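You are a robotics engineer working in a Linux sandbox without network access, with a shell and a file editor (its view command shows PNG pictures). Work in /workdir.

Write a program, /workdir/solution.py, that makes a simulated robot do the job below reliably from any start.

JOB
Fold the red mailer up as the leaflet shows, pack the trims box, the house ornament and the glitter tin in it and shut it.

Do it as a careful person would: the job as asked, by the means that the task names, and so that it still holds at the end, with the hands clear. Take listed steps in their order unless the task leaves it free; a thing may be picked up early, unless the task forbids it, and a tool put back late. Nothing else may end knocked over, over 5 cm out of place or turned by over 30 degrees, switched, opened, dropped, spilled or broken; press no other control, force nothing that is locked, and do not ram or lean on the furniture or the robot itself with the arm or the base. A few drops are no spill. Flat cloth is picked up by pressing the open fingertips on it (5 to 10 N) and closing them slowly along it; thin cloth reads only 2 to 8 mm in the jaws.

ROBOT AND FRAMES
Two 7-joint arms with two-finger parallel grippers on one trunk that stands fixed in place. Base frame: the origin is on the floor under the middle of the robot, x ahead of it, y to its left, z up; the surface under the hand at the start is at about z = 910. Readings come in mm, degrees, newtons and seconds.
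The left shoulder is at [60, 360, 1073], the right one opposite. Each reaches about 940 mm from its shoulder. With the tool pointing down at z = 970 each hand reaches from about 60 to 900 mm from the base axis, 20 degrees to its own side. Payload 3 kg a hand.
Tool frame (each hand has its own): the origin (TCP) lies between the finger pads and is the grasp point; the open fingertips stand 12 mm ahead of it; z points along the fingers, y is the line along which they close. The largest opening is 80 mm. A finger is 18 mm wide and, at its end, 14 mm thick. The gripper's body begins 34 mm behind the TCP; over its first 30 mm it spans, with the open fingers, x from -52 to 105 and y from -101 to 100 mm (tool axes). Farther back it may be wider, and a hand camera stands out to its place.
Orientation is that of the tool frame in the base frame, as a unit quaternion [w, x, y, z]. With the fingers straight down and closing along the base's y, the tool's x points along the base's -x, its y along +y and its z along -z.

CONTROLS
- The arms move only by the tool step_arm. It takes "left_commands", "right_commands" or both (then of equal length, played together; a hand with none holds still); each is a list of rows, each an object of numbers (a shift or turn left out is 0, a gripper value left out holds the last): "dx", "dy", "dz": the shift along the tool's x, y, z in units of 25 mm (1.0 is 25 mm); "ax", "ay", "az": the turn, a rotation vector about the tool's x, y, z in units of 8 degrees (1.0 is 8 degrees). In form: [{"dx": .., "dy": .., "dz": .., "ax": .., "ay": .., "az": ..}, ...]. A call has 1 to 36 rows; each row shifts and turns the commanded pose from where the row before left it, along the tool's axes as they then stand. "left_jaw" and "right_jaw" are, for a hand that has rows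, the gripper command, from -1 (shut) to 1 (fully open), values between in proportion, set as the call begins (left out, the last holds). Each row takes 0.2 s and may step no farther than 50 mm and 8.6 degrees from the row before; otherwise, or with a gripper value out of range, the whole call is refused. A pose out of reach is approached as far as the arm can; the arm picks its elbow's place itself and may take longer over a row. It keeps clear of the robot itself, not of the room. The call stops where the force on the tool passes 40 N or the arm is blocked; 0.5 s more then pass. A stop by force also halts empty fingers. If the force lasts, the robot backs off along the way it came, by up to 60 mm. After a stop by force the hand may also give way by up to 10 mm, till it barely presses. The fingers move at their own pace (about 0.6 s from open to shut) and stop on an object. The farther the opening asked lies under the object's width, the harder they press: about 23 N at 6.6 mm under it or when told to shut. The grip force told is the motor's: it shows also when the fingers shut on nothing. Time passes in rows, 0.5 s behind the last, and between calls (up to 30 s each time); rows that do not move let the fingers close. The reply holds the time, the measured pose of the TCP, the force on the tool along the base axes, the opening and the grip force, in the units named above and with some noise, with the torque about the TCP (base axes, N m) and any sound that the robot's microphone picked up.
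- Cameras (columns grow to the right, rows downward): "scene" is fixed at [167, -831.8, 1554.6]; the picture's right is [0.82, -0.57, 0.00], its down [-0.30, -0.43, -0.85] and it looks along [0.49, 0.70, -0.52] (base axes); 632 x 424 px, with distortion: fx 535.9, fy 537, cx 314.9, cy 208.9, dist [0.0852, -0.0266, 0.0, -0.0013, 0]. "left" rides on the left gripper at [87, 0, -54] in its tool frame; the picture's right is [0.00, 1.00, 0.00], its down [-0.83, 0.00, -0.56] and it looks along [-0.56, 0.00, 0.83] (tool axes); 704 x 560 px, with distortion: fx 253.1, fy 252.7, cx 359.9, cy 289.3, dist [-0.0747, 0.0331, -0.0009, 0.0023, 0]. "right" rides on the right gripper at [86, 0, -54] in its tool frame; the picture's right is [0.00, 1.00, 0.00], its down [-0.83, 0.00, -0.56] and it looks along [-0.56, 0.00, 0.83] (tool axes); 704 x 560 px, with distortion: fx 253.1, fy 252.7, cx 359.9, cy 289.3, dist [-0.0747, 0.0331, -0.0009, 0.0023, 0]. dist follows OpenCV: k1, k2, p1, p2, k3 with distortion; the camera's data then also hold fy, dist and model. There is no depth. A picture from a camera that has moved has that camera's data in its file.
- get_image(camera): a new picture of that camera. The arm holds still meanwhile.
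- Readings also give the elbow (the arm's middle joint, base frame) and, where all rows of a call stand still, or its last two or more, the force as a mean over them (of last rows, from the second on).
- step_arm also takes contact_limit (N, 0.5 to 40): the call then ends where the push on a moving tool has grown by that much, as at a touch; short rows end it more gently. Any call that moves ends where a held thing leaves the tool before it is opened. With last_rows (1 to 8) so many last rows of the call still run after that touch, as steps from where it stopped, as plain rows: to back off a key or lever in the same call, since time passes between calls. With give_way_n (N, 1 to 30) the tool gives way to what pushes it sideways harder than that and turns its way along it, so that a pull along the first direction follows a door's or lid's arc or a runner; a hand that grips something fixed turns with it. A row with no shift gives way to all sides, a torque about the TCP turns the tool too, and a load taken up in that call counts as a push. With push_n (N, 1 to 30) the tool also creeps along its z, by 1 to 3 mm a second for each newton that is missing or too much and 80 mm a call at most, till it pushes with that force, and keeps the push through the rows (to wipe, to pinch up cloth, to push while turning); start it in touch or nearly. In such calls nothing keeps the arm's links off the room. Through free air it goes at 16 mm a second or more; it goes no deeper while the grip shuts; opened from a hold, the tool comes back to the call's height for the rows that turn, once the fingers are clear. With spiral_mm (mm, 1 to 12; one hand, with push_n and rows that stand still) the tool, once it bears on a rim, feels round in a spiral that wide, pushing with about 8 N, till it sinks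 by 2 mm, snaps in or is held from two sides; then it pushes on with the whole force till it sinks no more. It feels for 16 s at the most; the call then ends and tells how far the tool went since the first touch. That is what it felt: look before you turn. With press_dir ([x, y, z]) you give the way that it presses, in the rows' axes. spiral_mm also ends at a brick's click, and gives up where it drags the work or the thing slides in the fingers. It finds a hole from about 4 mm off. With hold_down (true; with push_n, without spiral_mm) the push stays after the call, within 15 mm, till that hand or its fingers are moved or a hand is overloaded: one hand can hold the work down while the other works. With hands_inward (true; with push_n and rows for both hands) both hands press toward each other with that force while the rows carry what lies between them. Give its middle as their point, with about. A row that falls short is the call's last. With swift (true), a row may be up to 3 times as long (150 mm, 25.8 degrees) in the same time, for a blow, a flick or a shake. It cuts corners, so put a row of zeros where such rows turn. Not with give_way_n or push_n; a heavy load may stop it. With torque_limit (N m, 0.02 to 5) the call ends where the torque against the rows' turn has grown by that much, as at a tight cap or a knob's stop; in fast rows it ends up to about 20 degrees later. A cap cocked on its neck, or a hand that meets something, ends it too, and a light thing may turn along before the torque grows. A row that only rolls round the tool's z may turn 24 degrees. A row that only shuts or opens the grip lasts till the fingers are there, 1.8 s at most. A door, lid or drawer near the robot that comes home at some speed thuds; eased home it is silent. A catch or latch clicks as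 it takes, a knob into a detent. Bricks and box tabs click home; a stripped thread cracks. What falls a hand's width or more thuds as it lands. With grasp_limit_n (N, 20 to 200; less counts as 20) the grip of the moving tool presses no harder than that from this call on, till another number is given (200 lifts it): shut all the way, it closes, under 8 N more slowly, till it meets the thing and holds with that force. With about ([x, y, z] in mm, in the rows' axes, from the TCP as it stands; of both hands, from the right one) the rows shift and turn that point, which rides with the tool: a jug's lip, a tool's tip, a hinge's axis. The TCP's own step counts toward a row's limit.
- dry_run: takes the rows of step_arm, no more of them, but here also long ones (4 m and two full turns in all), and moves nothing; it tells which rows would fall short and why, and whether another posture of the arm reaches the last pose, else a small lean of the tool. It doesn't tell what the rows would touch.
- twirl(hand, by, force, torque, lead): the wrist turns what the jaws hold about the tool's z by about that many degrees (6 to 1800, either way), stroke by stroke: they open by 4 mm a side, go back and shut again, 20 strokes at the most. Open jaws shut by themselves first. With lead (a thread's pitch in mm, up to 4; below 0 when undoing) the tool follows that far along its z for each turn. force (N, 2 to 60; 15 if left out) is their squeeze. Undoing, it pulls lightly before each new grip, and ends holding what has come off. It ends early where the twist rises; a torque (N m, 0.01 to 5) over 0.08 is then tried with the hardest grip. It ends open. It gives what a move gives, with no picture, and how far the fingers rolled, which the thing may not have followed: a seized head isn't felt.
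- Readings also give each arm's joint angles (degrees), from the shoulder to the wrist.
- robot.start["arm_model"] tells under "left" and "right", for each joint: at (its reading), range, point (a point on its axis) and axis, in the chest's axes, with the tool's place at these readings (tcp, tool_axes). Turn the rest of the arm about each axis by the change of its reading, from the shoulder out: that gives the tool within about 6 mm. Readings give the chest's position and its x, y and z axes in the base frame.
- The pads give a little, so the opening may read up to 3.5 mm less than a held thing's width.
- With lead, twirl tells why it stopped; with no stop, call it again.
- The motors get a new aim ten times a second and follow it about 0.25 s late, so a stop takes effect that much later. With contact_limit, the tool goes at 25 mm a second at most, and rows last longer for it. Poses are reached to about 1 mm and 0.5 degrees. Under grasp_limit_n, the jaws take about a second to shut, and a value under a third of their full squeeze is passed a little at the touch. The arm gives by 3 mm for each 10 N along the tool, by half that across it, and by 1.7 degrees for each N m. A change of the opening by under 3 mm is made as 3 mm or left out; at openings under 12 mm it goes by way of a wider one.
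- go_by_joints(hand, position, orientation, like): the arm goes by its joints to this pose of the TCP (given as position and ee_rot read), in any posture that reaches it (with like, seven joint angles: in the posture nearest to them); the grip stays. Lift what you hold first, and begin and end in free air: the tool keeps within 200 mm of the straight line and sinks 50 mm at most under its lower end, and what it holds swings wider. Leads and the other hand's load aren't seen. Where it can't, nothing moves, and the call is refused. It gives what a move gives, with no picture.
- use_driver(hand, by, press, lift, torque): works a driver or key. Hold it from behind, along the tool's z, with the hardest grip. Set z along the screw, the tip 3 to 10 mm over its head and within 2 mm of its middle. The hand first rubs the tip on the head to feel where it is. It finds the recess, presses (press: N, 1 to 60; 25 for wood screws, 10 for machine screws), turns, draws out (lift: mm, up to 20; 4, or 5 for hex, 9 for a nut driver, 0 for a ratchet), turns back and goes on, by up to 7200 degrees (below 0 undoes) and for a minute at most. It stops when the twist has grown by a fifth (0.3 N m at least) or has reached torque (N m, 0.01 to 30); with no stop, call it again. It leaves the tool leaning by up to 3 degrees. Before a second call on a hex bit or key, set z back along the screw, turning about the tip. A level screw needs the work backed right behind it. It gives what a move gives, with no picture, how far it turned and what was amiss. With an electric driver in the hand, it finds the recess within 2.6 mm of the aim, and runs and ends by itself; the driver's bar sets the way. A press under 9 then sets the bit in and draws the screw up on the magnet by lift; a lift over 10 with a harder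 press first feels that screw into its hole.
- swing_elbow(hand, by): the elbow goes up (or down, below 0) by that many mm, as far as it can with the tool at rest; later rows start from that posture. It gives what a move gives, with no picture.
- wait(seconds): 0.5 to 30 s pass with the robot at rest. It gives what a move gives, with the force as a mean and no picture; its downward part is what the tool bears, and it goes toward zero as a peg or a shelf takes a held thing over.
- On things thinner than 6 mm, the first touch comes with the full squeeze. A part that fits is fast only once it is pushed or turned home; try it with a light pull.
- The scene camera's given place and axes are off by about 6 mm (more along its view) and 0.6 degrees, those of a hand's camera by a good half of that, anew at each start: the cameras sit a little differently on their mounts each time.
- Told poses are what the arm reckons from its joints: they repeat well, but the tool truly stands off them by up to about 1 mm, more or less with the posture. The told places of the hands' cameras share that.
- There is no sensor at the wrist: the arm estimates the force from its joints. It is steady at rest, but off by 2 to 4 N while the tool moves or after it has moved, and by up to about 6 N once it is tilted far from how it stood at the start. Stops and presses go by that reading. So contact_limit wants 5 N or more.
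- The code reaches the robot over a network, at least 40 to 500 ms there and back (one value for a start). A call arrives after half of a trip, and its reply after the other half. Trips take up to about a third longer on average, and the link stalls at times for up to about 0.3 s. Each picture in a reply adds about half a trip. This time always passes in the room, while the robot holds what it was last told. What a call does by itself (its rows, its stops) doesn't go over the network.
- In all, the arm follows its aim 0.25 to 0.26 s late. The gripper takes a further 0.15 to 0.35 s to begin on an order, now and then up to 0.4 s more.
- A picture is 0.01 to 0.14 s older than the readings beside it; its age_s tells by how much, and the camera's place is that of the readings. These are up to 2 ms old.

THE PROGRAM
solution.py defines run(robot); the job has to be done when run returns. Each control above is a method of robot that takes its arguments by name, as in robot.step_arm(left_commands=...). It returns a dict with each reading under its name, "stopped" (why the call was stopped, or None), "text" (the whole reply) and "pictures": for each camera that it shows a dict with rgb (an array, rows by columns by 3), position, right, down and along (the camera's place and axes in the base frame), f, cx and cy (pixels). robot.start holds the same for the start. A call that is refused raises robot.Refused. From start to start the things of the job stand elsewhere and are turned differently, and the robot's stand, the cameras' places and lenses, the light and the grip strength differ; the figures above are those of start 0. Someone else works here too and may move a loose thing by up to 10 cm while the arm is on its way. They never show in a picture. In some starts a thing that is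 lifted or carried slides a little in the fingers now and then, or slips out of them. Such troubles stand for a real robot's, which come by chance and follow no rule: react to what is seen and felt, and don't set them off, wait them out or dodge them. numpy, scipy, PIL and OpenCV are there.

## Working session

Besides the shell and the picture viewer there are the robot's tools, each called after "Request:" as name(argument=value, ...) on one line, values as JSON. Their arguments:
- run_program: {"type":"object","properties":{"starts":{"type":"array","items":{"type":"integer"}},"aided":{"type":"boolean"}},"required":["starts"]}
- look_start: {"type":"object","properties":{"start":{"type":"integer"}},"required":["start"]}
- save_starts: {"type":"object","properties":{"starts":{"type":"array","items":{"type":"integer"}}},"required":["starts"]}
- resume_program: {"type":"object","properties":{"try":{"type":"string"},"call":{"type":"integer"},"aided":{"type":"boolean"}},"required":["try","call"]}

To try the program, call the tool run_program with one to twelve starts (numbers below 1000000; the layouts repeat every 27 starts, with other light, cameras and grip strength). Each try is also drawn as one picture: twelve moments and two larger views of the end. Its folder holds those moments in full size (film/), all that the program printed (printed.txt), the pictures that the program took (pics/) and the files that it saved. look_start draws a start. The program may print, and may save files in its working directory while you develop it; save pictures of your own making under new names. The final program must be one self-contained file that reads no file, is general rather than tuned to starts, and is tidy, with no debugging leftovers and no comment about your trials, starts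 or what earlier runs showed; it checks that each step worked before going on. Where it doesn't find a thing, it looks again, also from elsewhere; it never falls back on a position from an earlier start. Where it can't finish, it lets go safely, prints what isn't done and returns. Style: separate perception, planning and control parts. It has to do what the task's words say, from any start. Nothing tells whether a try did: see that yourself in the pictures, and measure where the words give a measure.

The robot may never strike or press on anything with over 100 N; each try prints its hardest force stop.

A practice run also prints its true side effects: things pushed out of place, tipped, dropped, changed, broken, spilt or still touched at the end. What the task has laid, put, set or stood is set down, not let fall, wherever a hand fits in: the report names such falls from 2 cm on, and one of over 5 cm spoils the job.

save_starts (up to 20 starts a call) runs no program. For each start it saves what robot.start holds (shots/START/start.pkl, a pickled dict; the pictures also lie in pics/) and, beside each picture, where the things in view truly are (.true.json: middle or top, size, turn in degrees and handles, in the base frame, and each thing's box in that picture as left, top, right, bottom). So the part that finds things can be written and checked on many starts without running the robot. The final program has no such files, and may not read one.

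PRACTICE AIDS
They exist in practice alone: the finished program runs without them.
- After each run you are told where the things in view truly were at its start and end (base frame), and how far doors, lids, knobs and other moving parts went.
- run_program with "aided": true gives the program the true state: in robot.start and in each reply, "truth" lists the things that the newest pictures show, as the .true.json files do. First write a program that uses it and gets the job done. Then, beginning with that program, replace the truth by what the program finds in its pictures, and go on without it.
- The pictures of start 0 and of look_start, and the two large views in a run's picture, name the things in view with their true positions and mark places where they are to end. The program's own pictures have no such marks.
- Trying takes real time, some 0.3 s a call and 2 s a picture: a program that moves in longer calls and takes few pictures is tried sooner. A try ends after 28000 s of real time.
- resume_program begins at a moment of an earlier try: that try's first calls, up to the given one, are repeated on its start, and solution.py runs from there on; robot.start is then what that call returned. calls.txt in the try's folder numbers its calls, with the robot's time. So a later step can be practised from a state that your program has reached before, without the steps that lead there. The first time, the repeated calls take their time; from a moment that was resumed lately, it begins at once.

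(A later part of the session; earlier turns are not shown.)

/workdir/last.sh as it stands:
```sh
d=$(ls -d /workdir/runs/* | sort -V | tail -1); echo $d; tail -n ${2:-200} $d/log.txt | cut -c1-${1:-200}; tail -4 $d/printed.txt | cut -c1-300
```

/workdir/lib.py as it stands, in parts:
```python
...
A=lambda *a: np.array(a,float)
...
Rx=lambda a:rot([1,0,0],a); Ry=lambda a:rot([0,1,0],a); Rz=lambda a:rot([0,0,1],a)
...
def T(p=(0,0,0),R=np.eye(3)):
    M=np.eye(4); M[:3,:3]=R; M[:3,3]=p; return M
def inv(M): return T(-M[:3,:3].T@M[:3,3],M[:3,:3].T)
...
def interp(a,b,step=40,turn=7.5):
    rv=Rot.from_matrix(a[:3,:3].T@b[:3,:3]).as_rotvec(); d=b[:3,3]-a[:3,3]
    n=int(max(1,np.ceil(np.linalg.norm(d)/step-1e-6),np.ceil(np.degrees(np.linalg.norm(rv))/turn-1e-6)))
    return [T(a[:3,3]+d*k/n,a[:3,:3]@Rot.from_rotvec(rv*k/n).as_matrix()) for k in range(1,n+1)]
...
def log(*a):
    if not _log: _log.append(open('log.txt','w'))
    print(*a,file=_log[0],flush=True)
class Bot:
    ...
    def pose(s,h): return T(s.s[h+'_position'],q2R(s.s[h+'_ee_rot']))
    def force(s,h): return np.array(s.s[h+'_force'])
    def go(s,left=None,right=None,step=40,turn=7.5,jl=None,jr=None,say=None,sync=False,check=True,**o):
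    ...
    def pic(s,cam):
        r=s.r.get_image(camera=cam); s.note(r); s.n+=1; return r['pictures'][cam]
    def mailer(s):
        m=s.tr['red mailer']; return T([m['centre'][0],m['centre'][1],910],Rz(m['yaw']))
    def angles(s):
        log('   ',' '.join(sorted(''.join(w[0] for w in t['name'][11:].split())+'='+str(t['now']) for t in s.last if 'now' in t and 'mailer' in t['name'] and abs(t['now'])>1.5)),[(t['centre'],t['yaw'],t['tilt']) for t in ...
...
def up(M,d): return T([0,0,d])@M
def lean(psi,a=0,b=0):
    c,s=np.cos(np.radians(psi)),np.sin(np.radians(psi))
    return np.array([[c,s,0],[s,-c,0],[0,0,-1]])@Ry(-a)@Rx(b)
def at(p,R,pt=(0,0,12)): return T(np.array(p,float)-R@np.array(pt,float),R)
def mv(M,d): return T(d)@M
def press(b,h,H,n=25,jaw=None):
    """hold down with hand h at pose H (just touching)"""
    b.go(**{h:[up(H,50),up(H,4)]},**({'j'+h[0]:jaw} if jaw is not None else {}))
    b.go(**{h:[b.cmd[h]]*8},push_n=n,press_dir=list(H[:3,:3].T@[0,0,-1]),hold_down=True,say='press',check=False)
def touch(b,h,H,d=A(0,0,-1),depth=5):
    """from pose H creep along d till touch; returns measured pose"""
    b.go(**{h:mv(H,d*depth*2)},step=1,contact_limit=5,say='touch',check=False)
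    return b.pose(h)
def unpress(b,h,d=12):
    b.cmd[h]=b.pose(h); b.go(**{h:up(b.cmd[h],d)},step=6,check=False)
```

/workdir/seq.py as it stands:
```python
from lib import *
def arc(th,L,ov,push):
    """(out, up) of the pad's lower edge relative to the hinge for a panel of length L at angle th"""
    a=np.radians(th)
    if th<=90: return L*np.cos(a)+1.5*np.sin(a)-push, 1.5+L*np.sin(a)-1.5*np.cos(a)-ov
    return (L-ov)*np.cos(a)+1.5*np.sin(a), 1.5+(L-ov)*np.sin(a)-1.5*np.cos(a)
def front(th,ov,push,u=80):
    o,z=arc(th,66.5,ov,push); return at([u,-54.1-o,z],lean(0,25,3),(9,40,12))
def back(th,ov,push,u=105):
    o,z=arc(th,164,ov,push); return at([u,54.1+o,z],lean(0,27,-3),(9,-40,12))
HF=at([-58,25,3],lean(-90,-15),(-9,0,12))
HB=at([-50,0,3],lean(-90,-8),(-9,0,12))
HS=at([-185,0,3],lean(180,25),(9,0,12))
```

```bash
cd /workdir && sh last.sh 130
```

```text
/workdir/runs/021_start2
#2 t=3.8 above l p[ 632.3  184.4 1048. ] e[ 0.3 -0.3  0.1] 0.3 F[-1.7  0.5 -1. ] w80.0 r p[ 541.5   75.8 1025.2] e[-1.   0.4 -0.2]
#5 t=8.6 press l p[632.  184.2 928. ] e[-0.  -0.5 -3.9] 0.1 F[-6.6 -2.4 29.7] w79.8 
#6 t=9.7 null l p[632.  184.2 928. ] e[ 2.  -0.5 -3.9] 0.2 F[-2.4 -2.6 28.9] w79.8 
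#10 t=15.7 touch r p[541.5  80.6 927.6] e[-0.2 -0.7  5. ] 0.5 F[-0.3  0.9  2.5] w80.0 STOP stopped in row 7 (right hand): the forc
#12 t=19.5 None r p[545.9  82.  927.9] e[-9.8  1.2 -0.3] 0.3 F[-0.5  0.6  2.4] w80.0 STOP stopped in row 8 (right hand): the force
a,b,push 25 3 3 z0 1.1 v0 -121.8 [-0.5  0.6  2.4]
  h 0 [-121.3    0.9] [-5.3  1.1  2.9] 0.0 [630.0, 126.0, 911.0] -92.0
  h 1 [-121.3    1.4] [-5.9  0.9  2.4] 0.6 [630.0, 126.0, 911.0] -92.0
  h 2 [-121.1    3. ] [-5.9  0.7  2.2] 1.8 [630.0, 126.0, 911.0] -92.0
  h 3 [-120.9    3.2] [-5.8  0.8  1.7] 2.0 [630.0, 126.0, 911.0] -91.0
  h 4 [-120.5    4.4] [-5.9  0.6  1.5] 3.1 [630.0, 126.0, 911.0] -91.0
  h 5.5 [-120.5    5.9] [-4.8 -0.1  0.8] 4.3 [630.0, 126.0, 911.0] -91.0
  rest 0.6
#23 t=34.3 touch r p[541.6  81.3 927.2] e[-0.1  0.   4.6] 0.5 F[-0.2  0.9  1.9] w80.0 STOP stopped in row 8 (right hand): the forc
#25 t=38.4 None r p[546.5  81.4 927.6] e[-9.2  0.6 -0.3] 0.3 F[-1.1  1.2  1.5] w80.0 STOP stopped in row 9 (right hand): the force
a,b,push 25 3 6 z0 0.8 v0 -121.2 [-1.1  1.2  1.5]
  h 0 [-119.5    0.9] [-12.7  -2.    3.4] 0.0 [631.0, 127.0, 911.0] -91.0
  h 1 [-119.1    0.9] [-12.4  -2.7   1.9] 0.0 [631.0, 127.0, 911.0] -91.0
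  h 2 [-118.8    1.6] [-11.3  -2.9   1. ] 0.7 [631.0, 127.0, 911.0] -91.0
  h 3 [-118.9    2.9] [-10.   -0.8   0.7] 1.8 [631.0, 127.0, 911.0] -91.0
  h 4 [-118.8    3.8] [-9.7 -0.5  0.3] 2.6 [632.0, 127.0, 911.0] -91.0
  h 5.5 [-118.4    5.1] [-9.8 -0.3  0.2] 3.5 [632.0, 127.0, 911.0] -91.0
  rest 0.7
#36 t=54.6 touch r p[542.1  84.7 926.6] e[ 0.3 -0.2  5. ] 0.3 F[-0.1  1.6  0.6] w80.0 STOP stopped in row 9 (right hand): the forc
#38 t=57.5 None r p[543.2  85.  927.2] e[-12.6   0.6  -0. ] 0.4 F[-0.1  1.7  1.5] w80.0 STOP stopped in row 3 (right hand): the fo
a,b,push 12 3 3 z0 1.1 v0 -124.6 [-0.1  1.7  1.5]
  h 0 [-121.9    1. ] [-0.3  2.2  0.9] 0.7 [632.0, 127.0, 911.0] -91.0
  h 1 [-121.7    2.5] [-0.3  2.4  0.7] 0.7 [632.0, 127.0, 911.0] -91.0
  h 2 [-121.2    2.8] [-0.3  2.2  0.5] 0.7 [632.0, 127.0, 911.0] -91.0
  h 3 [-121.5    4.7] [-0.5  1.7  0.5] 0.7 [631.0, 127.0, 911.0] -91.0
  h 4 [-121.     5.2] [-0.4  1.7  0.5] 0.7 [631.0, 127.0, 911.0] -91.0
  h 5.5 [-122.     6.8] [-0.3  1.8  0.2] 0.7 [631.0, 127.0, 911.0] -91.0
  rest 0.7
#49 t=72.8 touch r p[541.5  86.9 925.8] e[-0.4 -0.4  5.3] 0.3 F[-0.2  1.8 -0.1] w80.0 STOP stopped in row 9 (right hand): the forc
#51 t=77.3 None r p[548.2  87.4 925.5] e[-7.7  0.6 -0.8] 0.3 F[-0.4  1.5 -0.2] w80.0 STOP stopped in row 11 (right hand): the forc
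a,b,push 3 3 3 z0 1.3 v0 -119.8 [-0.4  1.5 -0.2]
  h 0 [-119.2    1.3] [-6.1  1.5 -0.7] 0.2 [631.0, 127.0, 911.0] -91.0
  h 1 [-119.1    2.5] [-6.   1.4 -1.2] 1.1 [631.0, 127.0, 911.0] -91.0
  h 2 [-119.1    3.1] [-6.   1.4 -1.3] 1.8 [631.0, 127.0, 911.0] -91.0
  h 3 [-119.2    4.1] [-5.8  1.4 -1.4] 2.4 [631.0, 127.0, 911.0] -91.0
  h 4 [-118.8    5.4] [-5.9  1.1 -1.1] 3.6 [632.0, 127.0, 911.0] -91.0
  h 5.5 [-118.8    6.3] [-5.9  1.2 -1.5] 4.6 [632.0, 127.0, 911.0] -91.0
  rest 0.7
#62 t=92.6 touch r p[541.8  86.6 925.6] e[-0.1 -0.7  5.1] 0.5 F[0.1 0.8 0.7] w80.0 STOP stopped in row 9 (right hand): the force o
#64 t=95.7 None r p[544.1  87.4 926. ] e[-11.8   0.6  -0.1] 0.4 F[-0.4  1.3  1. ] w80.0 STOP stopped in row 3 (right hand): the fo
a,b,push 3 3 6 z0 1.1 v0 -123.7 [-0.4  1.3  1. ]
  h 0 [-119.3    1.8] [-3.1  1.1  0.2] 0.4 [631.0, 127.0, 911.0] -91.0
  h 1 [-119.3    2.1] [-4.9  1.4  0.4] 0.4 [631.0, 127.0, 911.0] -91.0
  h 2 [-119.2    2.9] [-4.7  1.5  0.4] 0.7 [631.0, 127.0, 911.0] -91.0
  h 3 [-118.     5.2] [-0.1  1.6  0.5] 0.7 [631.0, 127.0, 911.0] -91.0
  h 4 [-118.1    5.2] [-0.1  1.6  0.4] 0.7 [631.0, 127.0, 911.0] -91.0
  h 5.5 [-118.1    7.1] [-0.1  1.5  0.8] 0.7 [631.0, 127.0, 911.0] -91.0
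  rest 0.7
```

```bash
cd /workdir && cat >> lib.py <<'E'
def pdir(H,d): return [float(x) for x in H[:3,:3].T@np.array(d,float)]
def press(b,h,H,n=28,jaw=None,bias=(0,0),high=50):
    b.go(**{h:[up(H,high),up(H,3)]},**({'j'+h[0]:jaw} if jaw is not None else {}))
    o=dict(push_n=n,press_dir=pdir(H,[0,0,-1]),hold_down=True,check=False)
    b.go(**{h:[b.cmd[h]]*6},**o)
    f=b.force(h)[:2]-np.array(bias)
    b.go(**{h:[mv(b.cmd[h],np.r_[f*.42,0])]*2},say='press',**o)
def touch(b,h,d=A(0,0,-1),depth=10,lim=7):
    b.go(**{h:mv(b.cmd[h],d*depth)},step=1,contact_limit=lim,check=False)
    return b.pose(h)
def bite(b,h,P,inward,rise,n=8,rate=1.2):
    """P: pose with the pad 4 mm off the edge, on the table. returns pose at edge, creep"""
    b.go(**{h:[up(P,30),up(P,4)]}); C=touch(b,h); dz=C[2,3]-P[2,3]+.2; P=up(P,dz)
    b.go(**{h:[P]*2},check=False)
    o=dict(push_n=n,press_dir=pdir(P,inward),check=False,sync=True)
    b.go(**{h:[P]*6},**o); E=b.pose(h); d0=(E-P)[:3,3]@inward; f0=b.force(h)
    b.go(**{h:up(b.cmd[h],rise)},step=rate,**o); d1=(b.pose(h)-P)[:3,3]@inward
    log('bite dz %.1f edge %.1f top %.1f'%(dz,d0,d1),f0,b.force(h)); b.angles()
    b.go(**{h:[mv(b.cmd[h],-inward*7),mv(P,inward*(d0-5))]},step=4,check=False); b.angles()
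    return dz,d0-4
E
cat > solution.py <<'E'
import sys; sys.path.insert(0,'/workdir')
from seq import *
def run(robot):
    b=Bot(robot); M=T([630,126,910],Rz(-92)); V=M[:3,1]
    F=lambda *a:M@front(*a)
    b.go(left=up(M@HF,120),right=up(F(0,-.8,-5),60),say='above')
    press(b,'left',M@HF,bias=V[:2]*3); b.pic('right')
    dz,d=bite(b,'right',F(0,-.8,-4),V,17)
    F=lambda *a:mv(M@front(*a),A(0,0,dz)+V*(d-.5))
    b.go(right=F(6,6,2.5),step=1.5,say='in')
    b.go(right=[F(t,6,2.5) for t in np.arange(7,20,1.5)],say='bite2'); b.angles()
    b.go(right=[F(t,6,np.interp(t,[20,45],[2.5,0])) for t in np.arange(20,61,2.5)],say='60'); b.angles()
    b.go(right=[F(t,np.interp(t,[60,90],[6,10]),0) for t in np.arange(60,136,5)],say='135'); b.angles()
    for t in (140,143,146): b.go(right=[F(t,10,0)]*3,say=str(t)); b.angles()
    b.go(right=[F(t,10,-3) for t in np.arange(140,64,-5)],say='back'); b.angles()
    b.go(right=mv(b.cmd['right'],A(0,0,80)+M[:3,0]*60))
    unpress(b,'left'); b.pic('right'); b.angles(); M=b.mailer(); V=M[:3,1]
    B=lambda *a:M@back(*a)
    b.go(right=[up(B(0,-.8,-5),120)],say='above')
    press(b,'left',M@HB,high=10,bias=-V[:2]*3); b.pic('right')
    dz,d=bite(b,'right',B(0,-.8,-4),-V,35,n=6,rate=2.5)
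    B=lambda *a:mv(M@back(*a),A(0,0,dz)-V*(d-.5))
    b.go(right=B(3,8,2),step=1.5,say='in')
    b.go(right=[B(t,8,2) for t in np.arange(4,20,1)],say='bite2'); b.angles()
    b.go(right=[B(t,8,np.interp(t,[20,45],[2,0])) for t in np.arange(20,51,2.5)],say='50'); b.angles()
E
```

```text
(no output)
```

Request:
run_program(starts=[2], aided=true)

```text
start 2: the program crashed; ended at 55 s after 35 calls; force stops 0; side effects: mailer is still touched; mailer left side is still touched; picture: runs/022_start2/film.png
truly, at the start (base frame, mm): red mailer middle [630.0, 126.0, 911.0], turned -92.0 degrees; trims box middle [798.0, -95.0, 919.0], turned 25.0 degrees; red mailer inside top [634.0, 126.0, 913.0], turned -92.0 degrees; house ornament middle [500.0, -160.0, 919.0], turned -166.0 degrees; glitter tin middle [640.0, -185.0, 919.0], turned -36.0 degrees; red door gable middle [502.0, -350.0, 975.0], turned -135.0 degrees; window wall middle [442.0, -290.0, 949.0], turned -135.0 degrees; window wall middle [472.0, -320.0, 949.0], turned -135.0 degrees; snowy tree middle [565.0, -257.0, 957.0], turned -90.0 degrees; blue window gable middle [531.0, -380.0, 975.0], turned -135.0 degrees; red mailer left front ear middle [546.0, 248.0, 911.0], turned to -0.0 degrees (shut 90.0, open 0.0); red mailer front wall middle [542.0, 129.0, 911.0], turned to 0.0 degrees (shut 90.0, open 0.0); snowy tree middle [618.0, -310.0, 957.0], turned -90.0 degrees; red mailer left outer wall middle [633.0, 259.0, 911.0], turned to -0.0 degrees (shut 90.0, open 0.0); wall holder middle [487.0, -335.0, 919.0], turned -135.0 degrees; red mailer left wall top middle [634.0, 296.0, 911.0], turned to 0.0 degrees (shut 90.0, open 0.0)
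truly, at the end (base frame, mm): red mailer middle [627.0, 127.0, 911.0], turned -91.0 degrees; trims box middle [798.0, -95.0, 919.0], turned 25.0 degrees; red mailer inside top [631.0, 127.0, 913.0], turned -91.0 degrees; house ornament middle [500.0, -160.0, 919.0], turned -166.0 degrees; glitter tin middle [640.0, -185.0, 919.0], turned -36.0 degrees; red mailer left outer wall middle [630.0, 259.0, 911.0], turned to 0.0 degrees (shut 90.0, open 0.0); red mailer back wall middle [716.0, 125.0, 911.0], turned to 0.0 degrees (shut 90.0, open 0.0); red mailer left back ear middle [717.0, 244.0, 912.0], turned to 0.1 degrees (shut 90.0, open 0.0); red mailer left wall top middle [631.0, 296.0, 912.0], turned to 0.1 degrees (shut 90.0, open 0.0); red mailer front wall middle [540.0, 129.0, 912.0], turned to 0.0 degrees (shut 90.0, open 0.0); red mailer left front ear middle [544.0, 247.0, 912.0], turned to 0.1 degrees (shut 90.0, open 0.0); red mailer left inner wall middle [632.0, 333.0, 912.0], turned to 0.0 degrees (shut 90.0, open 0.0); red mailer right front ear middle [538.0, 10.0, 912.0], turned to 0.1 degrees (shut 90.0, open 0.0); red mailer right outer wall middle [624.0, -6.0, 912.0], turned to 0.0 degrees (shut 90.0, open 0.0); red mailer right wall top middle [624.0, -43.0, 912.0], turned to -0.0 degrees (shut 90.0, open 0.0); red mailer left lid wing middle [804.0, 235.0, 912.0], turned to 0.0 degrees (shut 90.0, open 0.0)
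truly, parts that move: red mailer left front ear turns from 90 (shut) to 0 (open) degrees: -0 at the start, -0 to 0.1 on the way, 0.1 at the end; red mailer front wall turns from 90 (shut) to 0 (open) degrees: 0 at the start, 0 to 11.8 on the way, 0 at the end; red mailer left outer wall turns from 90 (shut) to 0 (open) degrees: -0 at the start, -0 to -0 on the way, 0 at the end; red mailer left wall top turns from 90 (shut) to 0 (open) degrees: 0 at the start, 0 to 0.1 on the way, 0.1 at the end; red mailer right front ear turns from 90 (shut) to 0 (open) degrees: -0 at the start, -0 to 0.1 on the way, 0.1 at the end; red mailer right outer wall turns from 90 (shut) to 0 (open) degrees: -0 at the start, -0 to -0 on the way, 0 at the end; red mailer right wall top turns from 90 (shut) to 0 (open) degrees: 0 at the start, 0 to 0 on the way, -0 at the end; red mailer back wall turns from 90 (shut) to 0 (open) degrees: -0 at the start, -0 to -0 on the way, 0 at the end
Traceback (most recent call last):
  File "solution.py", line 19, in run
    b.go(right=[up(B(0,-.8,-5),120)],say='above')
    ~~~~^^^^^^^^^^^^^^^^^^^^^^^^^^^^^^^^^^^^^^^^^
  File "/workdir/lib.py", line 49, in go
    if d['text']!='every row is in reach': raise RuntimeError('reach')
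                                           ^^^^^^^^^^^^^^^^^^^^^^^^^^^
RuntimeError: reach
```

```bash
cd /workdir && sh last.sh 150
```

```text
/workdir/runs/022_start2
#2 t=3.8 above l p[ 651.   183.  1046.8] e[-0.4 -0.3 -0.1] 0.2 F[-0.7  0.8 -1.8] w80.0 r p[541.1  52.  987.6] e[0.  0.7 0.2] 0.2 F[0.4 0.6 1. ] w80.0 
#6 t=9.6 press l p[651.  183.3 927. ] e[ 5.4 -1.1 -2.9] 1.4 F[ 7.6 -2.7 21.8] w80.0 
#10 t=15.1 None r p[541.8  51.1 927.3] e[-0.3 -0.1  5.9] 0.2 F[0.6 0.8 1.7] w80.0 STOP stopped in row 10 (right hand): the force on the tool changed b
bite dz 0.1 edge 3.4 top 5.4 [-7.1  0.9  4.8] [-6.8 -0.8 -0.7]
    fw=11.8 [([630.0, 126.0, 911.0], -91.0, 0)]
     [([630.0, 126.0, 911.0], -91.0, 0)]
#16 t=27.1 in r p[550.6  51.  930.3] e[ 3.  -0.   2.6] 0.5 F[-0.2  3.   1.1] w80.0 
#18 t=30.3 bite2 r p[553.4  51.3 945.2] e[2.9 0.4 2.8] 0.6 F[-0.2  2.2  1. ] w80.0 
     [([630.0, 126.0, 911.0], -91.0, 0)]
#20 t=35.1 60 r p[580.1  49.9 981.4] e[ 3.3 -0.1  2.4] 0.4 F[0.  1.1 0.6] w80.0 
     [([630.0, 126.0, 911.0], -91.0, 0)]
#22 t=39.8 135 r p[653.2  46.7 972.4] e[ 3.  -0.8  3.2] 0.4 F[-0.8  1.9  1.4] w80.0 
     [([630.0, 126.0, 911.0], -91.0, 0)]
#24 t=41.8 140 r p[657.   46.5 968.8] e[ 3.3 -0.8  3.1] 0.4 F[-0.9  1.2  1.6] w80.0 
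     [([630.0, 126.0, 911.0], -91.0, 0)]
#26 t=43.8 143 r p[658.9  46.3 967.1] e[ 3.3 -1.   3.7] 0.6 F[-1.6  1.9  1.4] w80.0 
     [([630.0, 126.0, 911.0], -91.0, 0)]
#28 t=45.8 146 r p[660.4  46.2 964.5] e[ 3.1 -1.   3.5] 0.6 F[-1.9  1.8  1.2] w80.0 
     [([630.0, 126.0, 911.0], -91.0, 0)]
#30 t=50.5 back r p[581.7  49.5 981. ] e[ 2.8 -0.4  3.2] 0.6 F[-0.4  1.7  0.7] w80.0 
     [([630.0, 126.0, 911.0], -91.0, 0)]
     [([627.0, 127.0, 911.0], -91.0, 0)]
DRY above right hand would fall short: row 6 (row 6: the arm is stretched; short by 18.0 mm and 1.0 degrees; no clear posture reaches the last pose fr
  File "/workdir/lib.py", line 49, in go
    if d['text']!='every row is in reach': raise RuntimeError('reach')
                                           ^^^^^^^^^^^^^^^^^^^^^^^^^^^
RuntimeError: reach
```

```bash
cd /workdir && sed -n 8,20p runs/022_start2/calls.txt | cut -c1-330; grep -h "commanded" runs/02[012]*/log.txt | head -1 | cut -c100-500
```

```text
8 10.7 s dry_run
9 12.1 s step_arm
10 15.1 s step_arm
11 16.5 s step_arm
12 18.6 s step_arm
13 22.6 s step_arm
14 24.7 s step_arm
15 25.2 s dry_run
16 27.1 s step_arm
17 27.6 s dry_run
18 30.3 s step_arm
19 30.7 s dry_run
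20 35.1 s step_arm
ow 8 (right hand): the force on the tool changed by as much as was asked; the commanded pose now l
```

```bash
cd /workdir && python3 - <<'E'
s=open('lib.py').read()
i=s.index('def press(b,h,H,n=25'); j=s.index('def lean(psi'); 
head=s[:s.index('def lean(psi')]
open('lib.py','w').write(head+'''
def lean(psi,a=0,b=0):
    c,s=np.cos(np.radians(psi)),np.sin(np.radians(psi))
    return np.array([[c,s,0],[s,-c,0],[0,0,-1]])@Ry(-a)@Rx(b)
def at(p,R,pt=(0,0,12)): return T(np.array(p,float)-R@np.array(pt,float),R)
def mv(M,d): return T(d)@M
def pdir(H,d): return [float(x) for x in H[:3,:3].T@np.array(d,float)]
def press(b,h,H,n=28,jaw=None,high=50):
    b.go(**{h:[up(H,high),up(H,3)]},**({'j'+h[0]:jaw} if jaw is not None else {}))
    o=dict(push_n=n,press_dir=pdir(H,[0,0,-1]),hold_down=True,check=False)
    b.go(**{h:[b.cmd[h]]*6},**o)
    f=b.force(h)[:2]
    b.go(**{h:[mv(b.cmd[h],np.r_[f*.3,0])]*2},say='press',**o)
    return np.r_[f*.3,0]
def unpress(b,h,back=(0,0,0),d=20):
    b.go(**{h:[mv(b.cmd[h],A(0,0,9)-back),mv(b.cmd[h],A(0,0,d+9)-back)]},step=5,check=False,sync=True)
def touch(b,h,d=A(0,0,-1),depth=10,lim=7):
    b.go(**{h:mv(b.cmd[h],d*depth)},step=1,contact_limit=lim,check=False)
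    return b.pose(h)
def bite(b,h,P,inward,rise,n=8,rate=1.2,fwd=0):
    """P: pose with the pad 4 mm off the edge, on the table. returns dz, where the edge is"""
    b.go(**{h:[up(P,20),up(P,4)]}); C=touch(b,h); dz=C[2,3]-P[2,3]+.2; P=up(P,dz)
    b.go(**{h:[P]*2},check=False)
    o=dict(push_n=n,press_dir=pdir(P,inward),check=False)
    b.go(**{h:[P]*6},**o); E=b.pose(h); d0=(E-P)[:3,3]@inward; f0=b.force(h); txt=b.s['text']
    b.go(**{h:mv(b.cmd[h],A(0,0,rise)+inward*fwd)},step=rate,**o); d1=(b.pose(h)-P)[:3,3]@inward
    log('bite dz %.1f edge %.1f top %.1f'%(dz,d0,d1),f0,b.force(h)); b.angles()
    b.go(**{h:[mv(b.cmd[h],-inward*(d1-d0+9))]},step=3,check=False,sync=True); b.angles()
    b.go(**{h:mv(P,inward*(d0-5))},step=5,check=False)
    return dz,d0-4
''')
E
cat > solution.py <<'E'
import sys; sys.path.insert(0,'/workdir')
from seq import *
def run(robot):
    b=Bot(robot); M=T([630,126,910],Rz(-92)); V=M[:3,1]
    F=lambda *a:M@front(*a)
    b.go(left=up(M@HF,120),right=up(F(0,-.8,-5),60),say='above')
    k=press(b,'left',M@HF); log(b.s['text']); b.pic('right')
    dz,d=bite(b,'right',F(0,-.8,-4),V,23,fwd=2)
    F=lambda *a:mv(M@front(*a),A(0,0,dz)+V*(d-.5))
    b.go(right=F(7,7,2.5),step=1.5,say='in'); b.angles()
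    b.go(right=[F(t,7,2.5) for t in np.arange(8,20,1.5)],say='bite2'); b.angles()
    b.go(right=[F(t,7,np.interp(t,[20,45],[2.5,0])) for t in np.arange(20,61,2.5)],say='60'); b.angles()
    b.go(right=[F(t,np.interp(t,[60,90],[7,10]),0) for t in np.arange(60,136,5)],say='135'); b.angles()
    for t in (140,143,146): b.go(right=[F(t,10,0)]*3,say=str(t)); b.angles()
    b.go(right=[F(t,10,-3) for t in np.arange(140,64,-5)],say='back'); b.angles()
    b.go(right=mv(b.cmd['right'],A(0,0,80)+M[:3,0]*60))
    unpress(b,'left',k); b.pic('right'); b.angles()
E
```

```text
(no output)
```

Request:
run_program(starts=[2], aided=true)

```text
start 2: the program ran to its end; ended at 59 s after 35 calls; force stops 0; side effects: none; picture: runs/023_start2/film.png
truly, at the start (base frame, mm): red mailer middle [630.0, 126.0, 911.0], turned -92.0 degrees; trims box middle [798.0, -95.0, 919.0], turned 25.0 degrees; red mailer inside top [634.0, 126.0, 913.0], turned -92.0 degrees; house ornament middle [500.0, -160.0, 919.0], turned -166.0 degrees; glitter tin middle [640.0, -185.0, 919.0], turned -36.0 degrees; red door gable middle [502.0, -350.0, 975.0], turned -135.0 degrees; window wall middle [442.0, -290.0, 949.0], turned -135.0 degrees; window wall middle [472.0, -320.0, 949.0], turned -135.0 degrees; snowy tree middle [565.0, -257.0, 957.0], turned -90.0 degrees; blue window gable middle [531.0, -380.0, 975.0], turned -135.0 degrees; red mailer left front ear middle [546.0, 248.0, 911.0], turned to -0.0 degrees (shut 90.0, open 0.0); red mailer front wall middle [542.0, 129.0, 911.0], turned to 0.0 degrees (shut 90.0, open 0.0); snowy tree middle [618.0, -310.0, 957.0], turned -90.0 degrees; red mailer left outer wall middle [633.0, 259.0, 911.0], turned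 to -0.0 degrees (shut 90.0, open 0.0); wall holder middle [487.0, -335.0, 919.0], turned -135.0 degrees; red mailer left wall top middle [634.0, 296.0, 911.0], turned to 0.0 degrees (shut 90.0, open 0.0)
truly, at the end (base frame, mm): red mailer middle [631.0, 126.0, 912.0], turned -91.0 degrees; trims box middle [798.0, -95.0, 919.0], turned 25.0 degrees; red mailer inside top [635.0, 126.0, 913.0], turned -91.0 degrees; house ornament middle [500.0, -160.0, 919.0], turned -166.0 degrees; glitter tin middle [640.0, -185.0, 919.0], turned -36.0 degrees; red mailer left outer wall middle [633.0, 258.0, 912.0], turned to 0.0 degrees (shut 90.0, open 0.0); red mailer back wall middle [719.0, 124.0, 912.0], turned to 0.0 degrees (shut 90.0, open 0.0); red mailer left back ear middle [720.0, 243.0, 912.0], turned to 0.1 degrees (shut 90.0, open 0.0); red mailer left wall top middle [634.0, 296.0, 912.0], turned to -0.0 degrees (shut 90.0, open 0.0); red mailer front wall middle [543.0, 127.0, 912.0], turned to 0.0 degrees (shut 90.0, open 0.0); red mailer left front ear middle [546.0, 246.0, 912.0], turned to 0.1 degrees (shut 90.0, open 0.0); red mailer right front ear middle [543.0, 8.0, 912.0], turned to 0.0 degrees (shut 90.0, open 0.0); red mailer left inner wall middle [634.0, 332.0, 912.0], turned to -0.0 degrees (shut 90.0, open 0.0); red mailer right outer wall middle [629.0, -7.0, 912.0], turned to 0.0 degrees (shut 90.0, open 0.0); red mailer right wall top middle [628.0, -44.0, 912.0], turned to -0.0 degrees (shut 90.0, open 0.0); red mailer left lid wing middle [807.0, 235.0, 912.0], turned to 0.0 degrees (shut 90.0, open 0.0)
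truly, parts that move: red mailer left front ear turns from 90 (shut) to 0 (open) degrees: -0 at the start, -0 to 0.1 on the way, 0.1 at the end; red mailer front wall turns from 90 (shut) to 0 (open) degrees: 0 at the start, 0 to 10.1 on the way, 0 at the end; red mailer left outer wall turns from 90 (shut) to 0 (open) degrees: -0 at the start, -0 to -0 on the way, 0 at the end; red mailer left wall top turns from 90 (shut) to 0 (open) degrees: 0 at the start, 0 to 0 on the way, -0 at the end; red mailer right front ear turns from 90 (shut) to 0 (open) degrees: -0 at the start, -0 to -0 on the way, 0 at the end; red mailer right outer wall turns from 90 (shut) to 0 (open) degrees: -0 at the start, -0 to -0 on the way, 0 at the end; red mailer right wall top turns from 90 (shut) to 0 (open) degrees: 0 at the start, 0 to 0 on the way, -0 at the end; red mailer back wall turns from 90 (shut) to 0 (open) degrees: -0 at the start, -0 to -0 on the way, 0 at the end
```

```bash
cd /workdir && sh last.sh 170 | grep -v "^left_\|^right_\|^chest\|^truth"
```

```text
/workdir/runs/023_start2
#2 t=3.8 above l p[ 651.1  183.7 1046.8] e[-0.3  0.4 -0.1] 0.2 F[-0.3  1.  -1.1] w80.0 r p[540.8  51.9 987.4] e[-0.3  0.6  0. ] 0.2 F[0.3 0.5 0.9] w80.0 
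#6 t=9.5 press l p[650.8 183.4 927.1] e[ 2.9 -0.9 -2.8] 0.9 F[-1.5  0.2 25.9] w80.0 
t: 9.5
left joints allow a turn about the tool's z of: [250.0, -110.0]
#10 t=14.9 None r p[541.7  50.4 927.6] e[-0.4 -0.8  6.2] 0.2 F[0.5 0.4 1.5] w79.8 STOP stopped in row 9 (right hand): the force on the tool changed by as much as was aske
bite dz 0.4 edge 3.6 top 20.7 [-7.3  1.7  2.1] [-0.2  1.5  1. ]
     [([631.0, 126.0, 911.0], -91.0, 0)]
     [([631.0, 126.0, 911.0], -91.0, 0)]
#17 t=30.6 in r p[546.8  52.1 927.3] e[-1.2  1.1 -0.8] 0.6 F[-5.5  0.7  1.8] w80.0 
     [([630.0, 126.0, 911.0], -91.0, 0)]
#19 t=33.6 bite2 r p[548.1  51.6 939.1] e[-2.5  0.7 -2.1] 0.5 F[-4.8  1.2 -1.3] w80.0 
    fw=10.1 [([631.0, 126.0, 911.0], -91.0, 0)]
#21 t=38.4 60 r p[578.   49.9 978.1] e[ 0.9 -0.1 -0.2] 0.3 F[-0.5  1.5  0.8] w80.0 
     [([631.0, 126.0, 911.0], -91.0, 0)]
#23 t=43.0 135 r p[651.6  47.5 969.5] e[ 1.1  0.1 -0. ] 0.3 F[-0.8  1.7  1.4] w80.0 
     [([631.0, 126.0, 911.0], -91.0, 0)]
#25 t=44.9 140 r p[654.5  47.6 965.8] e[ 0.6  0.3 -0.2] 0.3 F[-1.   1.   0.9] w80.0 
     [([631.0, 126.0, 911.0], -91.0, 0)]
#27 t=46.9 143 r p[656.2  47.4 963.3] e[ 0.4  0.1 -0.4] 0.3 F[-1.1  1.   1. ] w80.0 
     [([631.0, 126.0, 911.0], -91.0, 0)]
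#29 t=49.0 146 r p[658.   46.9 961.7] e[ 0.4 -0.3  0.4] 0.3 F[-0.7  1.   1.2] w80.0 
     [([631.0, 126.0, 911.0], -91.0, 0)]
#31 t=53.6 back r p[579.5  49.9 978. ] e[ 0.3 -0.  -0.1] 0.2 F[0.5 2.1 1.1] w80.0 
     [([631.0, 126.0, 911.0], -91.0, 0)]
     [([631.0, 126.0, 912.0], -91.0, 0)]
```

```bash
cd /workdir && cat > solution.py <<'E'
import sys; sys.path.insert(0,'/workdir')
from seq import *
def run(robot):
    b=Bot(robot); M=T([630,126,910],Rz(-92)); V=M[:3,1]; h='right'
    F=lambda *a:M@front(*a)
    b.go(left=up(M@HF,120),right=up(F(0,-.8,-5),60),say='above')
    k=press(b,'left',M@HF,30); b.pic('right')
    P=F(0,-.8,-4)
    b.go(**{h:[up(P,20),up(P,4)]}); C=touch(b,h); dz=C[2,3]-P[2,3]; P=up(P,dz); log(b.s['text'][-420:])
    b.go(**{h:[P]*2},check=False)
    o=dict(push_n=13,press_dir=pdir(P,V),check=False)
    b.go(**{h:[P]*6},**o)
    for i in range(12):
        p=inv(M)@b.pose('right')@[9,40,12,1]; th=b.tr['red mailer front wall']['now']
        log('  ',p[1:3],'slip %.1f'%(p[2]-66.5*np.sin(np.radians(th))),b.force('right'),th,b.tr['red mailer']['centre'],b.tr['red mailer']['yaw'],b.force('left'))
        b.go(**{h:[up(b.cmd[h],1),up(b.cmd[h],2)]},**o)
    b.go(**{h:[mv(b.cmd[h],-V*15)]},step=3,check=False,sync=True); b.angles()
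E
```

```text
(no output)
```

Request:
run_program(starts=[2], aided=true)

```text
start 2: the program ran to its end; ended at 37 s after 25 calls; force stops 0; side effects: mailer is still touched; mailer left side is still touched; picture: runs/024_start2/film.png
truly, at the start (base frame, mm): red mailer middle [630.0, 126.0, 911.0], turned -92.0 degrees; trims box middle [798.0, -95.0, 919.0], turned 25.0 degrees; red mailer inside top [634.0, 126.0, 913.0], turned -92.0 degrees; house ornament middle [500.0, -160.0, 919.0], turned -166.0 degrees; glitter tin middle [640.0, -185.0, 919.0], turned -36.0 degrees; red door gable middle [502.0, -350.0, 975.0], turned -135.0 degrees; window wall middle [442.0, -290.0, 949.0], turned -135.0 degrees; window wall middle [472.0, -320.0, 949.0], turned -135.0 degrees; snowy tree middle [565.0, -257.0, 957.0], turned -90.0 degrees; blue window gable middle [531.0, -380.0, 975.0], turned -135.0 degrees; red mailer left front ear middle [546.0, 248.0, 911.0], turned to -0.0 degrees (shut 90.0, open 0.0); red mailer front wall middle [542.0, 129.0, 911.0], turned to 0.0 degrees (shut 90.0, open 0.0); snowy tree middle [618.0, -310.0, 957.0], turned -90.0 degrees; red mailer left outer wall middle [633.0, 259.0, 911.0], turned to -0.0 degrees (shut 90.0, open 0.0); wall holder middle [487.0, -335.0, 919.0], turned -135.0 degrees; red mailer left wall top middle [634.0, 296.0, 911.0], turned to 0.0 degrees (shut 90.0, open 0.0)
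truly, at the end (base frame, mm): red mailer middle [634.0, 127.0, 911.0], turned -90.0 degrees; trims box middle [798.0, -95.0, 919.0], turned 25.0 degrees; red mailer inside top [638.0, 127.0, 913.0], turned -90.0 degrees; house ornament middle [500.0, -160.0, 919.0], turned -166.0 degrees; glitter tin middle [640.0, -185.0, 919.0], turned -36.0 degrees; red mailer right front ear middle [547.0, 8.0, 913.0], turned to 0.0 degrees (shut 90.0, open 0.0); red mailer left outer wall middle [634.0, 259.0, 911.0], turned to 0.0 degrees (shut 90.0, open 0.0); red mailer front wall middle [546.0, 127.0, 913.0], turned to 1.9 degrees (shut 90.0, open 0.0); red mailer back wall middle [722.0, 127.0, 912.0], turned to 0.0 degrees (shut 90.0, open 0.0); red mailer left back ear middle [720.0, 245.0, 912.0], turned to 0.1 degrees (shut 90.0, open 0.0); red mailer right outer wall middle [634.0, -6.0, 912.0], turned to 0.0 degrees (shut 90.0, open 0.0); red mailer left wall top middle [634.0, 297.0, 912.0], turned to -0.0 degrees (shut 90.0, open 0.0); red mailer left front ear middle [547.0, 246.0, 913.0], turned to 0.1 degrees (shut 90.0, open 0.0); red mailer right wall top middle [634.0, -43.0, 912.0], turned to -0.0 degrees (shut 90.0, open 0.0); red mailer left inner wall middle [634.0, 333.0, 912.0], turned to -0.0 degrees (shut 90.0, open 0.0); red mailer right inner wall middle [634.0, -80.0, 912.0], turned to -0.0 degrees (shut 90.0, open 0.0)
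truly, parts that move: red mailer left front ear turns from 90 (shut) to 0 (open) degrees: -0 at the start, -0 to 0.1 on the way, 0.1 at the end; red mailer front wall turns from 90 (shut) to 0 (open) degrees: 0 at the start, 0 to 17.4 on the way, 1.9 at the end; red mailer left outer wall turns from 90 (shut) to 0 (open) degrees: -0 at the start, -0 to -0 on the way, 0 at the end; red mailer left wall top turns from 90 (shut) to 0 (open) degrees: 0 at the start, 0 to 0 on the way, -0 at the end; red mailer right front ear turns from 90 (shut) to 0 (open) degrees: -0 at the start, -0 to -0 on the way, 0 at the end; red mailer right outer wall turns from 90 (shut) to 0 (open) degrees: -0 at the start, -0 to -0 on the way, 0 at the end; red mailer right wall top turns from 90 (shut) to 0 (open) degrees: 0 at the start, 0 to 0 on the way, -0 at the end; red mailer back wall turns from 90 (shut) to 0 (open) degrees: -0 at the start, -0 to -0 on the way, 0 at the end
```

```bash
cd /workdir && sh last.sh 270 | grep -v "^left_\|^right_\|^chest\|^truth"
```

```text
/workdir/runs/024_start2
#2 t=3.8 above l p[ 651.1  183.7 1046.8] e[-0.3  0.4 -0.1] 0.2 F[-0.3  1.  -1.1] w80.0 r p[540.8  51.9 987.4] e[-0.3  0.6  0. ] 0.2 F[0.3 0.5 0.9] w80.0 
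#6 t=9.5 press l p[650.8 183.4 927. ] e[ 3.1 -1.  -2.9] 1.0 F[ 0.8 -0.3 26.7] w80.0 
#10 t=15.2 None r p[542.1  50.8 927.3] e[ 0.  -0.4  5.9] 0.5 F[0.7 1.  1.2] w80.0 STOP stopped in row 10 (right hand): the force on the tool changed by as much as was asked; the commanded pose now 
3, 20.5, 18.6, 120.9, 28.1, 23.6, -73.7]
right joints allow a turn about the tool's z of: [210.0, -190.0]
stopped in row 10 (right hand): the force on the tool changed by as much as was asked; the commanded pose now lies on the row's line, as far along as the tool got
   [-119.2    0.8] slip 0.8 [-11.8  -2.1   3.6] -0.0 [631.0, 126.0, 911.0] -91.0 [ 0.4  0.1 29.6]
   [-118.8    0.7] slip 0.7 [-11.4  -2.4   1.9] 0.0 [631.0, 126.0, 911.0] -91.0 [ 0.8  0.4 29.3]
   [-118.     2.3] slip 1.1 [-10.6  -2.3  -0.1] 1.0 [632.0, 126.0, 911.0] -91.0 [ 1.5  0.2 29.2]
   [-117.1    4.3] slip 0.9 [-10.4  -2.6   0.3] 2.9 [632.0, 126.0, 911.0] -91.0 [ 2.   0.6 29.3]
   [-116.2    6. ] slip 0.9 [-11.5  -4.9   0.6] 4.4 [633.0, 126.0, 911.0] -90.0 [ 2.9  0.5 28.8]
   [-115.6    8.2] slip 1.1 [-12.5  -4.5   0.5] 6.1 [633.0, 126.0, 911.0] -90.0 [ 3.   0.9 28.6]
   [-115.2   10. ] slip 1.1 [-12.9  -4.6   0.2] 7.7 [633.0, 126.0, 911.0] -90.0 [ 3.7  0.6 28.4]
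   [-114.7   11.5] slip 1.0 [-11.5  -5.3  -0.2] 9.1 [633.0, 127.0, 911.0] -90.0 [ 3.6  0.7 28.4]
   [-113.9   14.2] slip 1.3 [-12.5  -5.2   0.7] 11.2 [633.0, 127.0, 911.0] -90.0 [ 3.9  0.7 28. ]
   [-113.6   15.7] slip 1.1 [-11.6  -5.1   0. ] 12.7 [633.0, 127.0, 911.0] -90.0 [ 4.4  0.7 27.8]
   [-113.    17.9] slip 1.4 [-12.2  -5.2  -0.4] 14.3 [634.0, 127.0, 911.0] -90.0 [ 4.5  0.7 27.9]
   [-112.3   19.4] slip 1.3 [-11.2  -4.6  -0.8] 15.8 [634.0, 127.0, 911.0] -90.0 [ 1.9  0.7 30.5]
    fw=1.9 [([634.0, 127.0, 911.0], -90.0, 0)]
```

```bash
cd /workdir && python3 - <<'E'
s=open('lib.py').read()
s=s[:s.index('def bite(')]+'''def bite(b,h,P,inward,path,n=8):
    """P: pose with the pad 4 mm off the edge, on the table; path: (inward, up) offsets. returns dz, edge offset"""
    b.go(**{h:[up(P,20),up(P,4)]}); C=touch(b,h); dz=C[2,3]-P[2,3]; P=up(P,dz)
    b.go(**{h:[P]*2},check=False)
    o=dict(push_n=n,press_dir=pdir(P,inward),check=False)
    b.go(**{h:[P]*6},**o); E=b.pose(h); d0=(E-P)[:3,3]@inward; f0=b.force(h)
    b.go(**{h:[mv(P,A(0,0,z)+inward*f) for f,z in path]},**o); d1=(b.pose(h)-P)[:3,3]@inward-path[-1][0]
    log('bite dz %.1f edge %.1f top %.1f'%(dz,d0,d1),f0,b.force(h)); b.angles()
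    b.go(**{h:[mv(b.cmd[h],-inward*(path[-1][0]+12))]},step=3,check=False,sync=True); b.angles()
    b.go(**{h:mv(P,inward*(min(d0,d1)-5))},step=8,check=False)
    return dz,d0-4,d1-4
def swing(L,angles): return [(L-L*np.cos(np.radians(t)),L*np.sin(np.radians(t))) for t in angles]
'''
open('lib.py','w').write(s)
E
cat >> seq.py <<'E'
def s_front(b,M):
    V=M[:3,1]; F=lambda *a:M@front(*a)
    b.go(left=up(M@HF,120),right=up(F(0,-.8,-5),60),say='above')
    k=press(b,'left',M@HF,30); b.pic('right')
    dz,d,d1=bite(b,'right',F(0,-.8,-4),V,swing(66.5,np.r_[1:16:1.5,16:31:2]),n=12)
    F=lambda *a:mv(M@front(*a),A(0,0,dz)+V*(d1-1.5))
    b.go(right=F(10,10,2.5),step=1.5,say='in'); b.angles()
    b.go(right=[F(t,10,np.interp(t,[25,50],[2.5,0])) for t in np.r_[11:30:2,30:61:3]],say='60'); b.angles()
    b.go(right=[F(t,np.interp(t,[60,90],[10,12]),0) for t in np.arange(60,136,5)],say='135'); b.angles()
    for t in (140,143,146): b.go(right=[F(t,12,0)]*3,say=str(t)); b.angles()
    b.go(right=[F(t,12,-3) for t in np.arange(140,64,-5)],say='back'); b.angles()
    b.go(right=mv(b.cmd['right'],A(0,0,80)+M[:3,0]*60))
    unpress(b,'left',k); b.pic('right'); b.angles()
E
cat > solution.py <<'E'
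import sys; sys.path.insert(0,'/workdir')
from seq import *
def run(robot):
    b=Bot(robot); M=T([630,126,910],Rz(-92)); s_front(b,M)
E
```

```text
(no output)
```

Request:
run_program(starts=[2], aided=true)

```text
start 2: the program crashed; ended at 56 s after 32 calls; force stops 1, the hardest at 40 N; side effects: mailer is still touched; mailer left side is still touched; picture: runs/025_start2/film.png
truly, at the start (base frame, mm): red mailer middle [630.0, 126.0, 911.0], turned -92.0 degrees; trims box middle [798.0, -95.0, 919.0], turned 25.0 degrees; red mailer inside top [634.0, 126.0, 913.0], turned -92.0 degrees; house ornament middle [500.0, -160.0, 919.0], turned -166.0 degrees; glitter tin middle [640.0, -185.0, 919.0], turned -36.0 degrees; red door gable middle [502.0, -350.0, 975.0], turned -135.0 degrees; window wall middle [442.0, -290.0, 949.0], turned -135.0 degrees; window wall middle [472.0, -320.0, 949.0], turned -135.0 degrees; snowy tree middle [565.0, -257.0, 957.0], turned -90.0 degrees; blue window gable middle [531.0, -380.0, 975.0], turned -135.0 degrees; red mailer left front ear middle [546.0, 248.0, 911.0], turned to -0.0 degrees (shut 90.0, open 0.0); red mailer front wall middle [542.0, 129.0, 911.0], turned to 0.0 degrees (shut 90.0, open 0.0); snowy tree middle [618.0, -310.0, 957.0], turned -90.0 degrees; red mailer left outer wall middle [633.0, 259.0, 911.0], turned to -0.0 degrees (shut 90.0, open 0.0); wall holder middle [487.0, -335.0, 919.0], turned -135.0 degrees; red mailer left wall top middle [634.0, 296.0, 911.0], turned to 0.0 degrees (shut 90.0, open 0.0)
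truly, at the end (base frame, mm): red mailer middle [632.0, 126.0, 911.0], turned -90.0 degrees; trims box middle [798.0, -95.0, 919.0], turned 25.0 degrees; red mailer inside top [636.0, 126.0, 913.0], turned -90.0 degrees; house ornament middle [500.0, -160.0, 919.0], turned -166.0 degrees; glitter tin middle [640.0, -185.0, 919.0], turned -36.0 degrees; red mailer left outer wall middle [633.0, 259.0, 912.0], turned to 0.0 degrees (shut 90.0, open 0.0); red mailer back wall middle [720.0, 125.0, 912.0], turned to 0.0 degrees (shut 90.0, open 0.0); red mailer left back ear middle [719.0, 244.0, 912.0], turned to 0.0 degrees (shut 90.0, open 0.0); red mailer front wall middle [572.0, 126.0, 945.0], turned to 80.3 degrees (shut 90.0, open 0.0); red mailer left front ear middle [573.0, 245.0, 944.0], turned to -1.2 degrees (shut 90.0, open 0.0); red mailer right front ear middle [571.0, 8.0, 944.0], turned to -1.2 degrees (shut 90.0, open 0.0); red mailer left wall top middle [633.0, 296.0, 912.0], turned to 0.0 degrees (shut 90.0, open 0.0); red mailer left inner wall middle [633.0, 333.0, 912.0], turned to 0.0 degrees (shut 90.0, open 0.0); red mailer right outer wall middle [631.0, -6.0, 912.0], turned to 0.1 degrees (shut 90.0, open 0.0); red mailer right wall top middle [631.0, -44.0, 912.0], turned to -0.0 degrees (shut 90.0, open 0.0); red mailer left lid wing middle [807.0, 237.0, 912.0], turned to 0.0 degrees (shut 90.0, open 0.0)
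truly, parts that move: red mailer left front ear turns from 90 (shut) to 0 (open) degrees: -0 at the start, -9.6 to -0 on the way, -1.2 at the end; red mailer front wall turns from 90 (shut) to 0 (open) degrees: 0 at the start, 0 to 139.7 on the way, 80.3 at the end; red mailer left outer wall turns from 90 (shut) to 0 (open) degrees: -0 at the start, -0 to -0 on the way, 0 at the end; red mailer left wall top turns from 90 (shut) to 0 (open) degrees: 0 at the start, 0 to 0 on the way, 0 at the end; red mailer right front ear turns from 90 (shut) to 0 (open) degrees: -0 at the start, -9.6 to -0 on the way, -1.2 at the end; red mailer right outer wall turns from 90 (shut) to 0 (open) degrees: -0 at the start, -0 to 0.1 on the way, 0.1 at the end; red mailer right wall top turns from 90 (shut) to 0 (open) degrees: 0 at the start, 0 to 0 on the way, -0 at the end; red mailer back wall turns from 90 (shut) to 0 (open) degrees: -0 at the start, -0 to -0 on the way, 0 at the end
Traceback (most recent call last):
  File "solution.py", line 4, in run
    b=Bot(robot); M=T([630,126,910],Rz(-92)); s_front(b,M)
                                              ~~~~~~~^^^^^
  File "/workdir/seq.py", line 26, in s_front
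    unpress(b,'left',k); b.pic('right'); b.angles()
    ~~~~~~~^^^^^^^^^^^^
  File "/workdir/lib.py", line 87, in unpress
    b.go(**{h:[mv(b.cmd[h],A(0,0,9)-back),mv(b.cmd[h],A(0,0,d+9)-back)]},step=5,check=False,sync=True)
    ~~~~^^^^^^^^^^^^^^^^^^^^^^^^^^^^^^^^^^^^^^^^^^^^^^^^^^^^^^^^^^^^^^^^^^^^^^^^^^^^^^^^^^^^^^^^^^^^^^
  File "/workdir/lib.py", line 58, in go
    if s.s['stopped'] and 'contact_limit' not in o: raise RuntimeError(s.s['stopped'])
                                                    ^^^^^^^^^^^^^^^^^^^^^^^^^^^^^^^^^^
RuntimeError: stopped in row 2 (left hand): the force on the tool passed its limit at 40 N (the readings are from after the stop); the commanded pose is now the measured one
```

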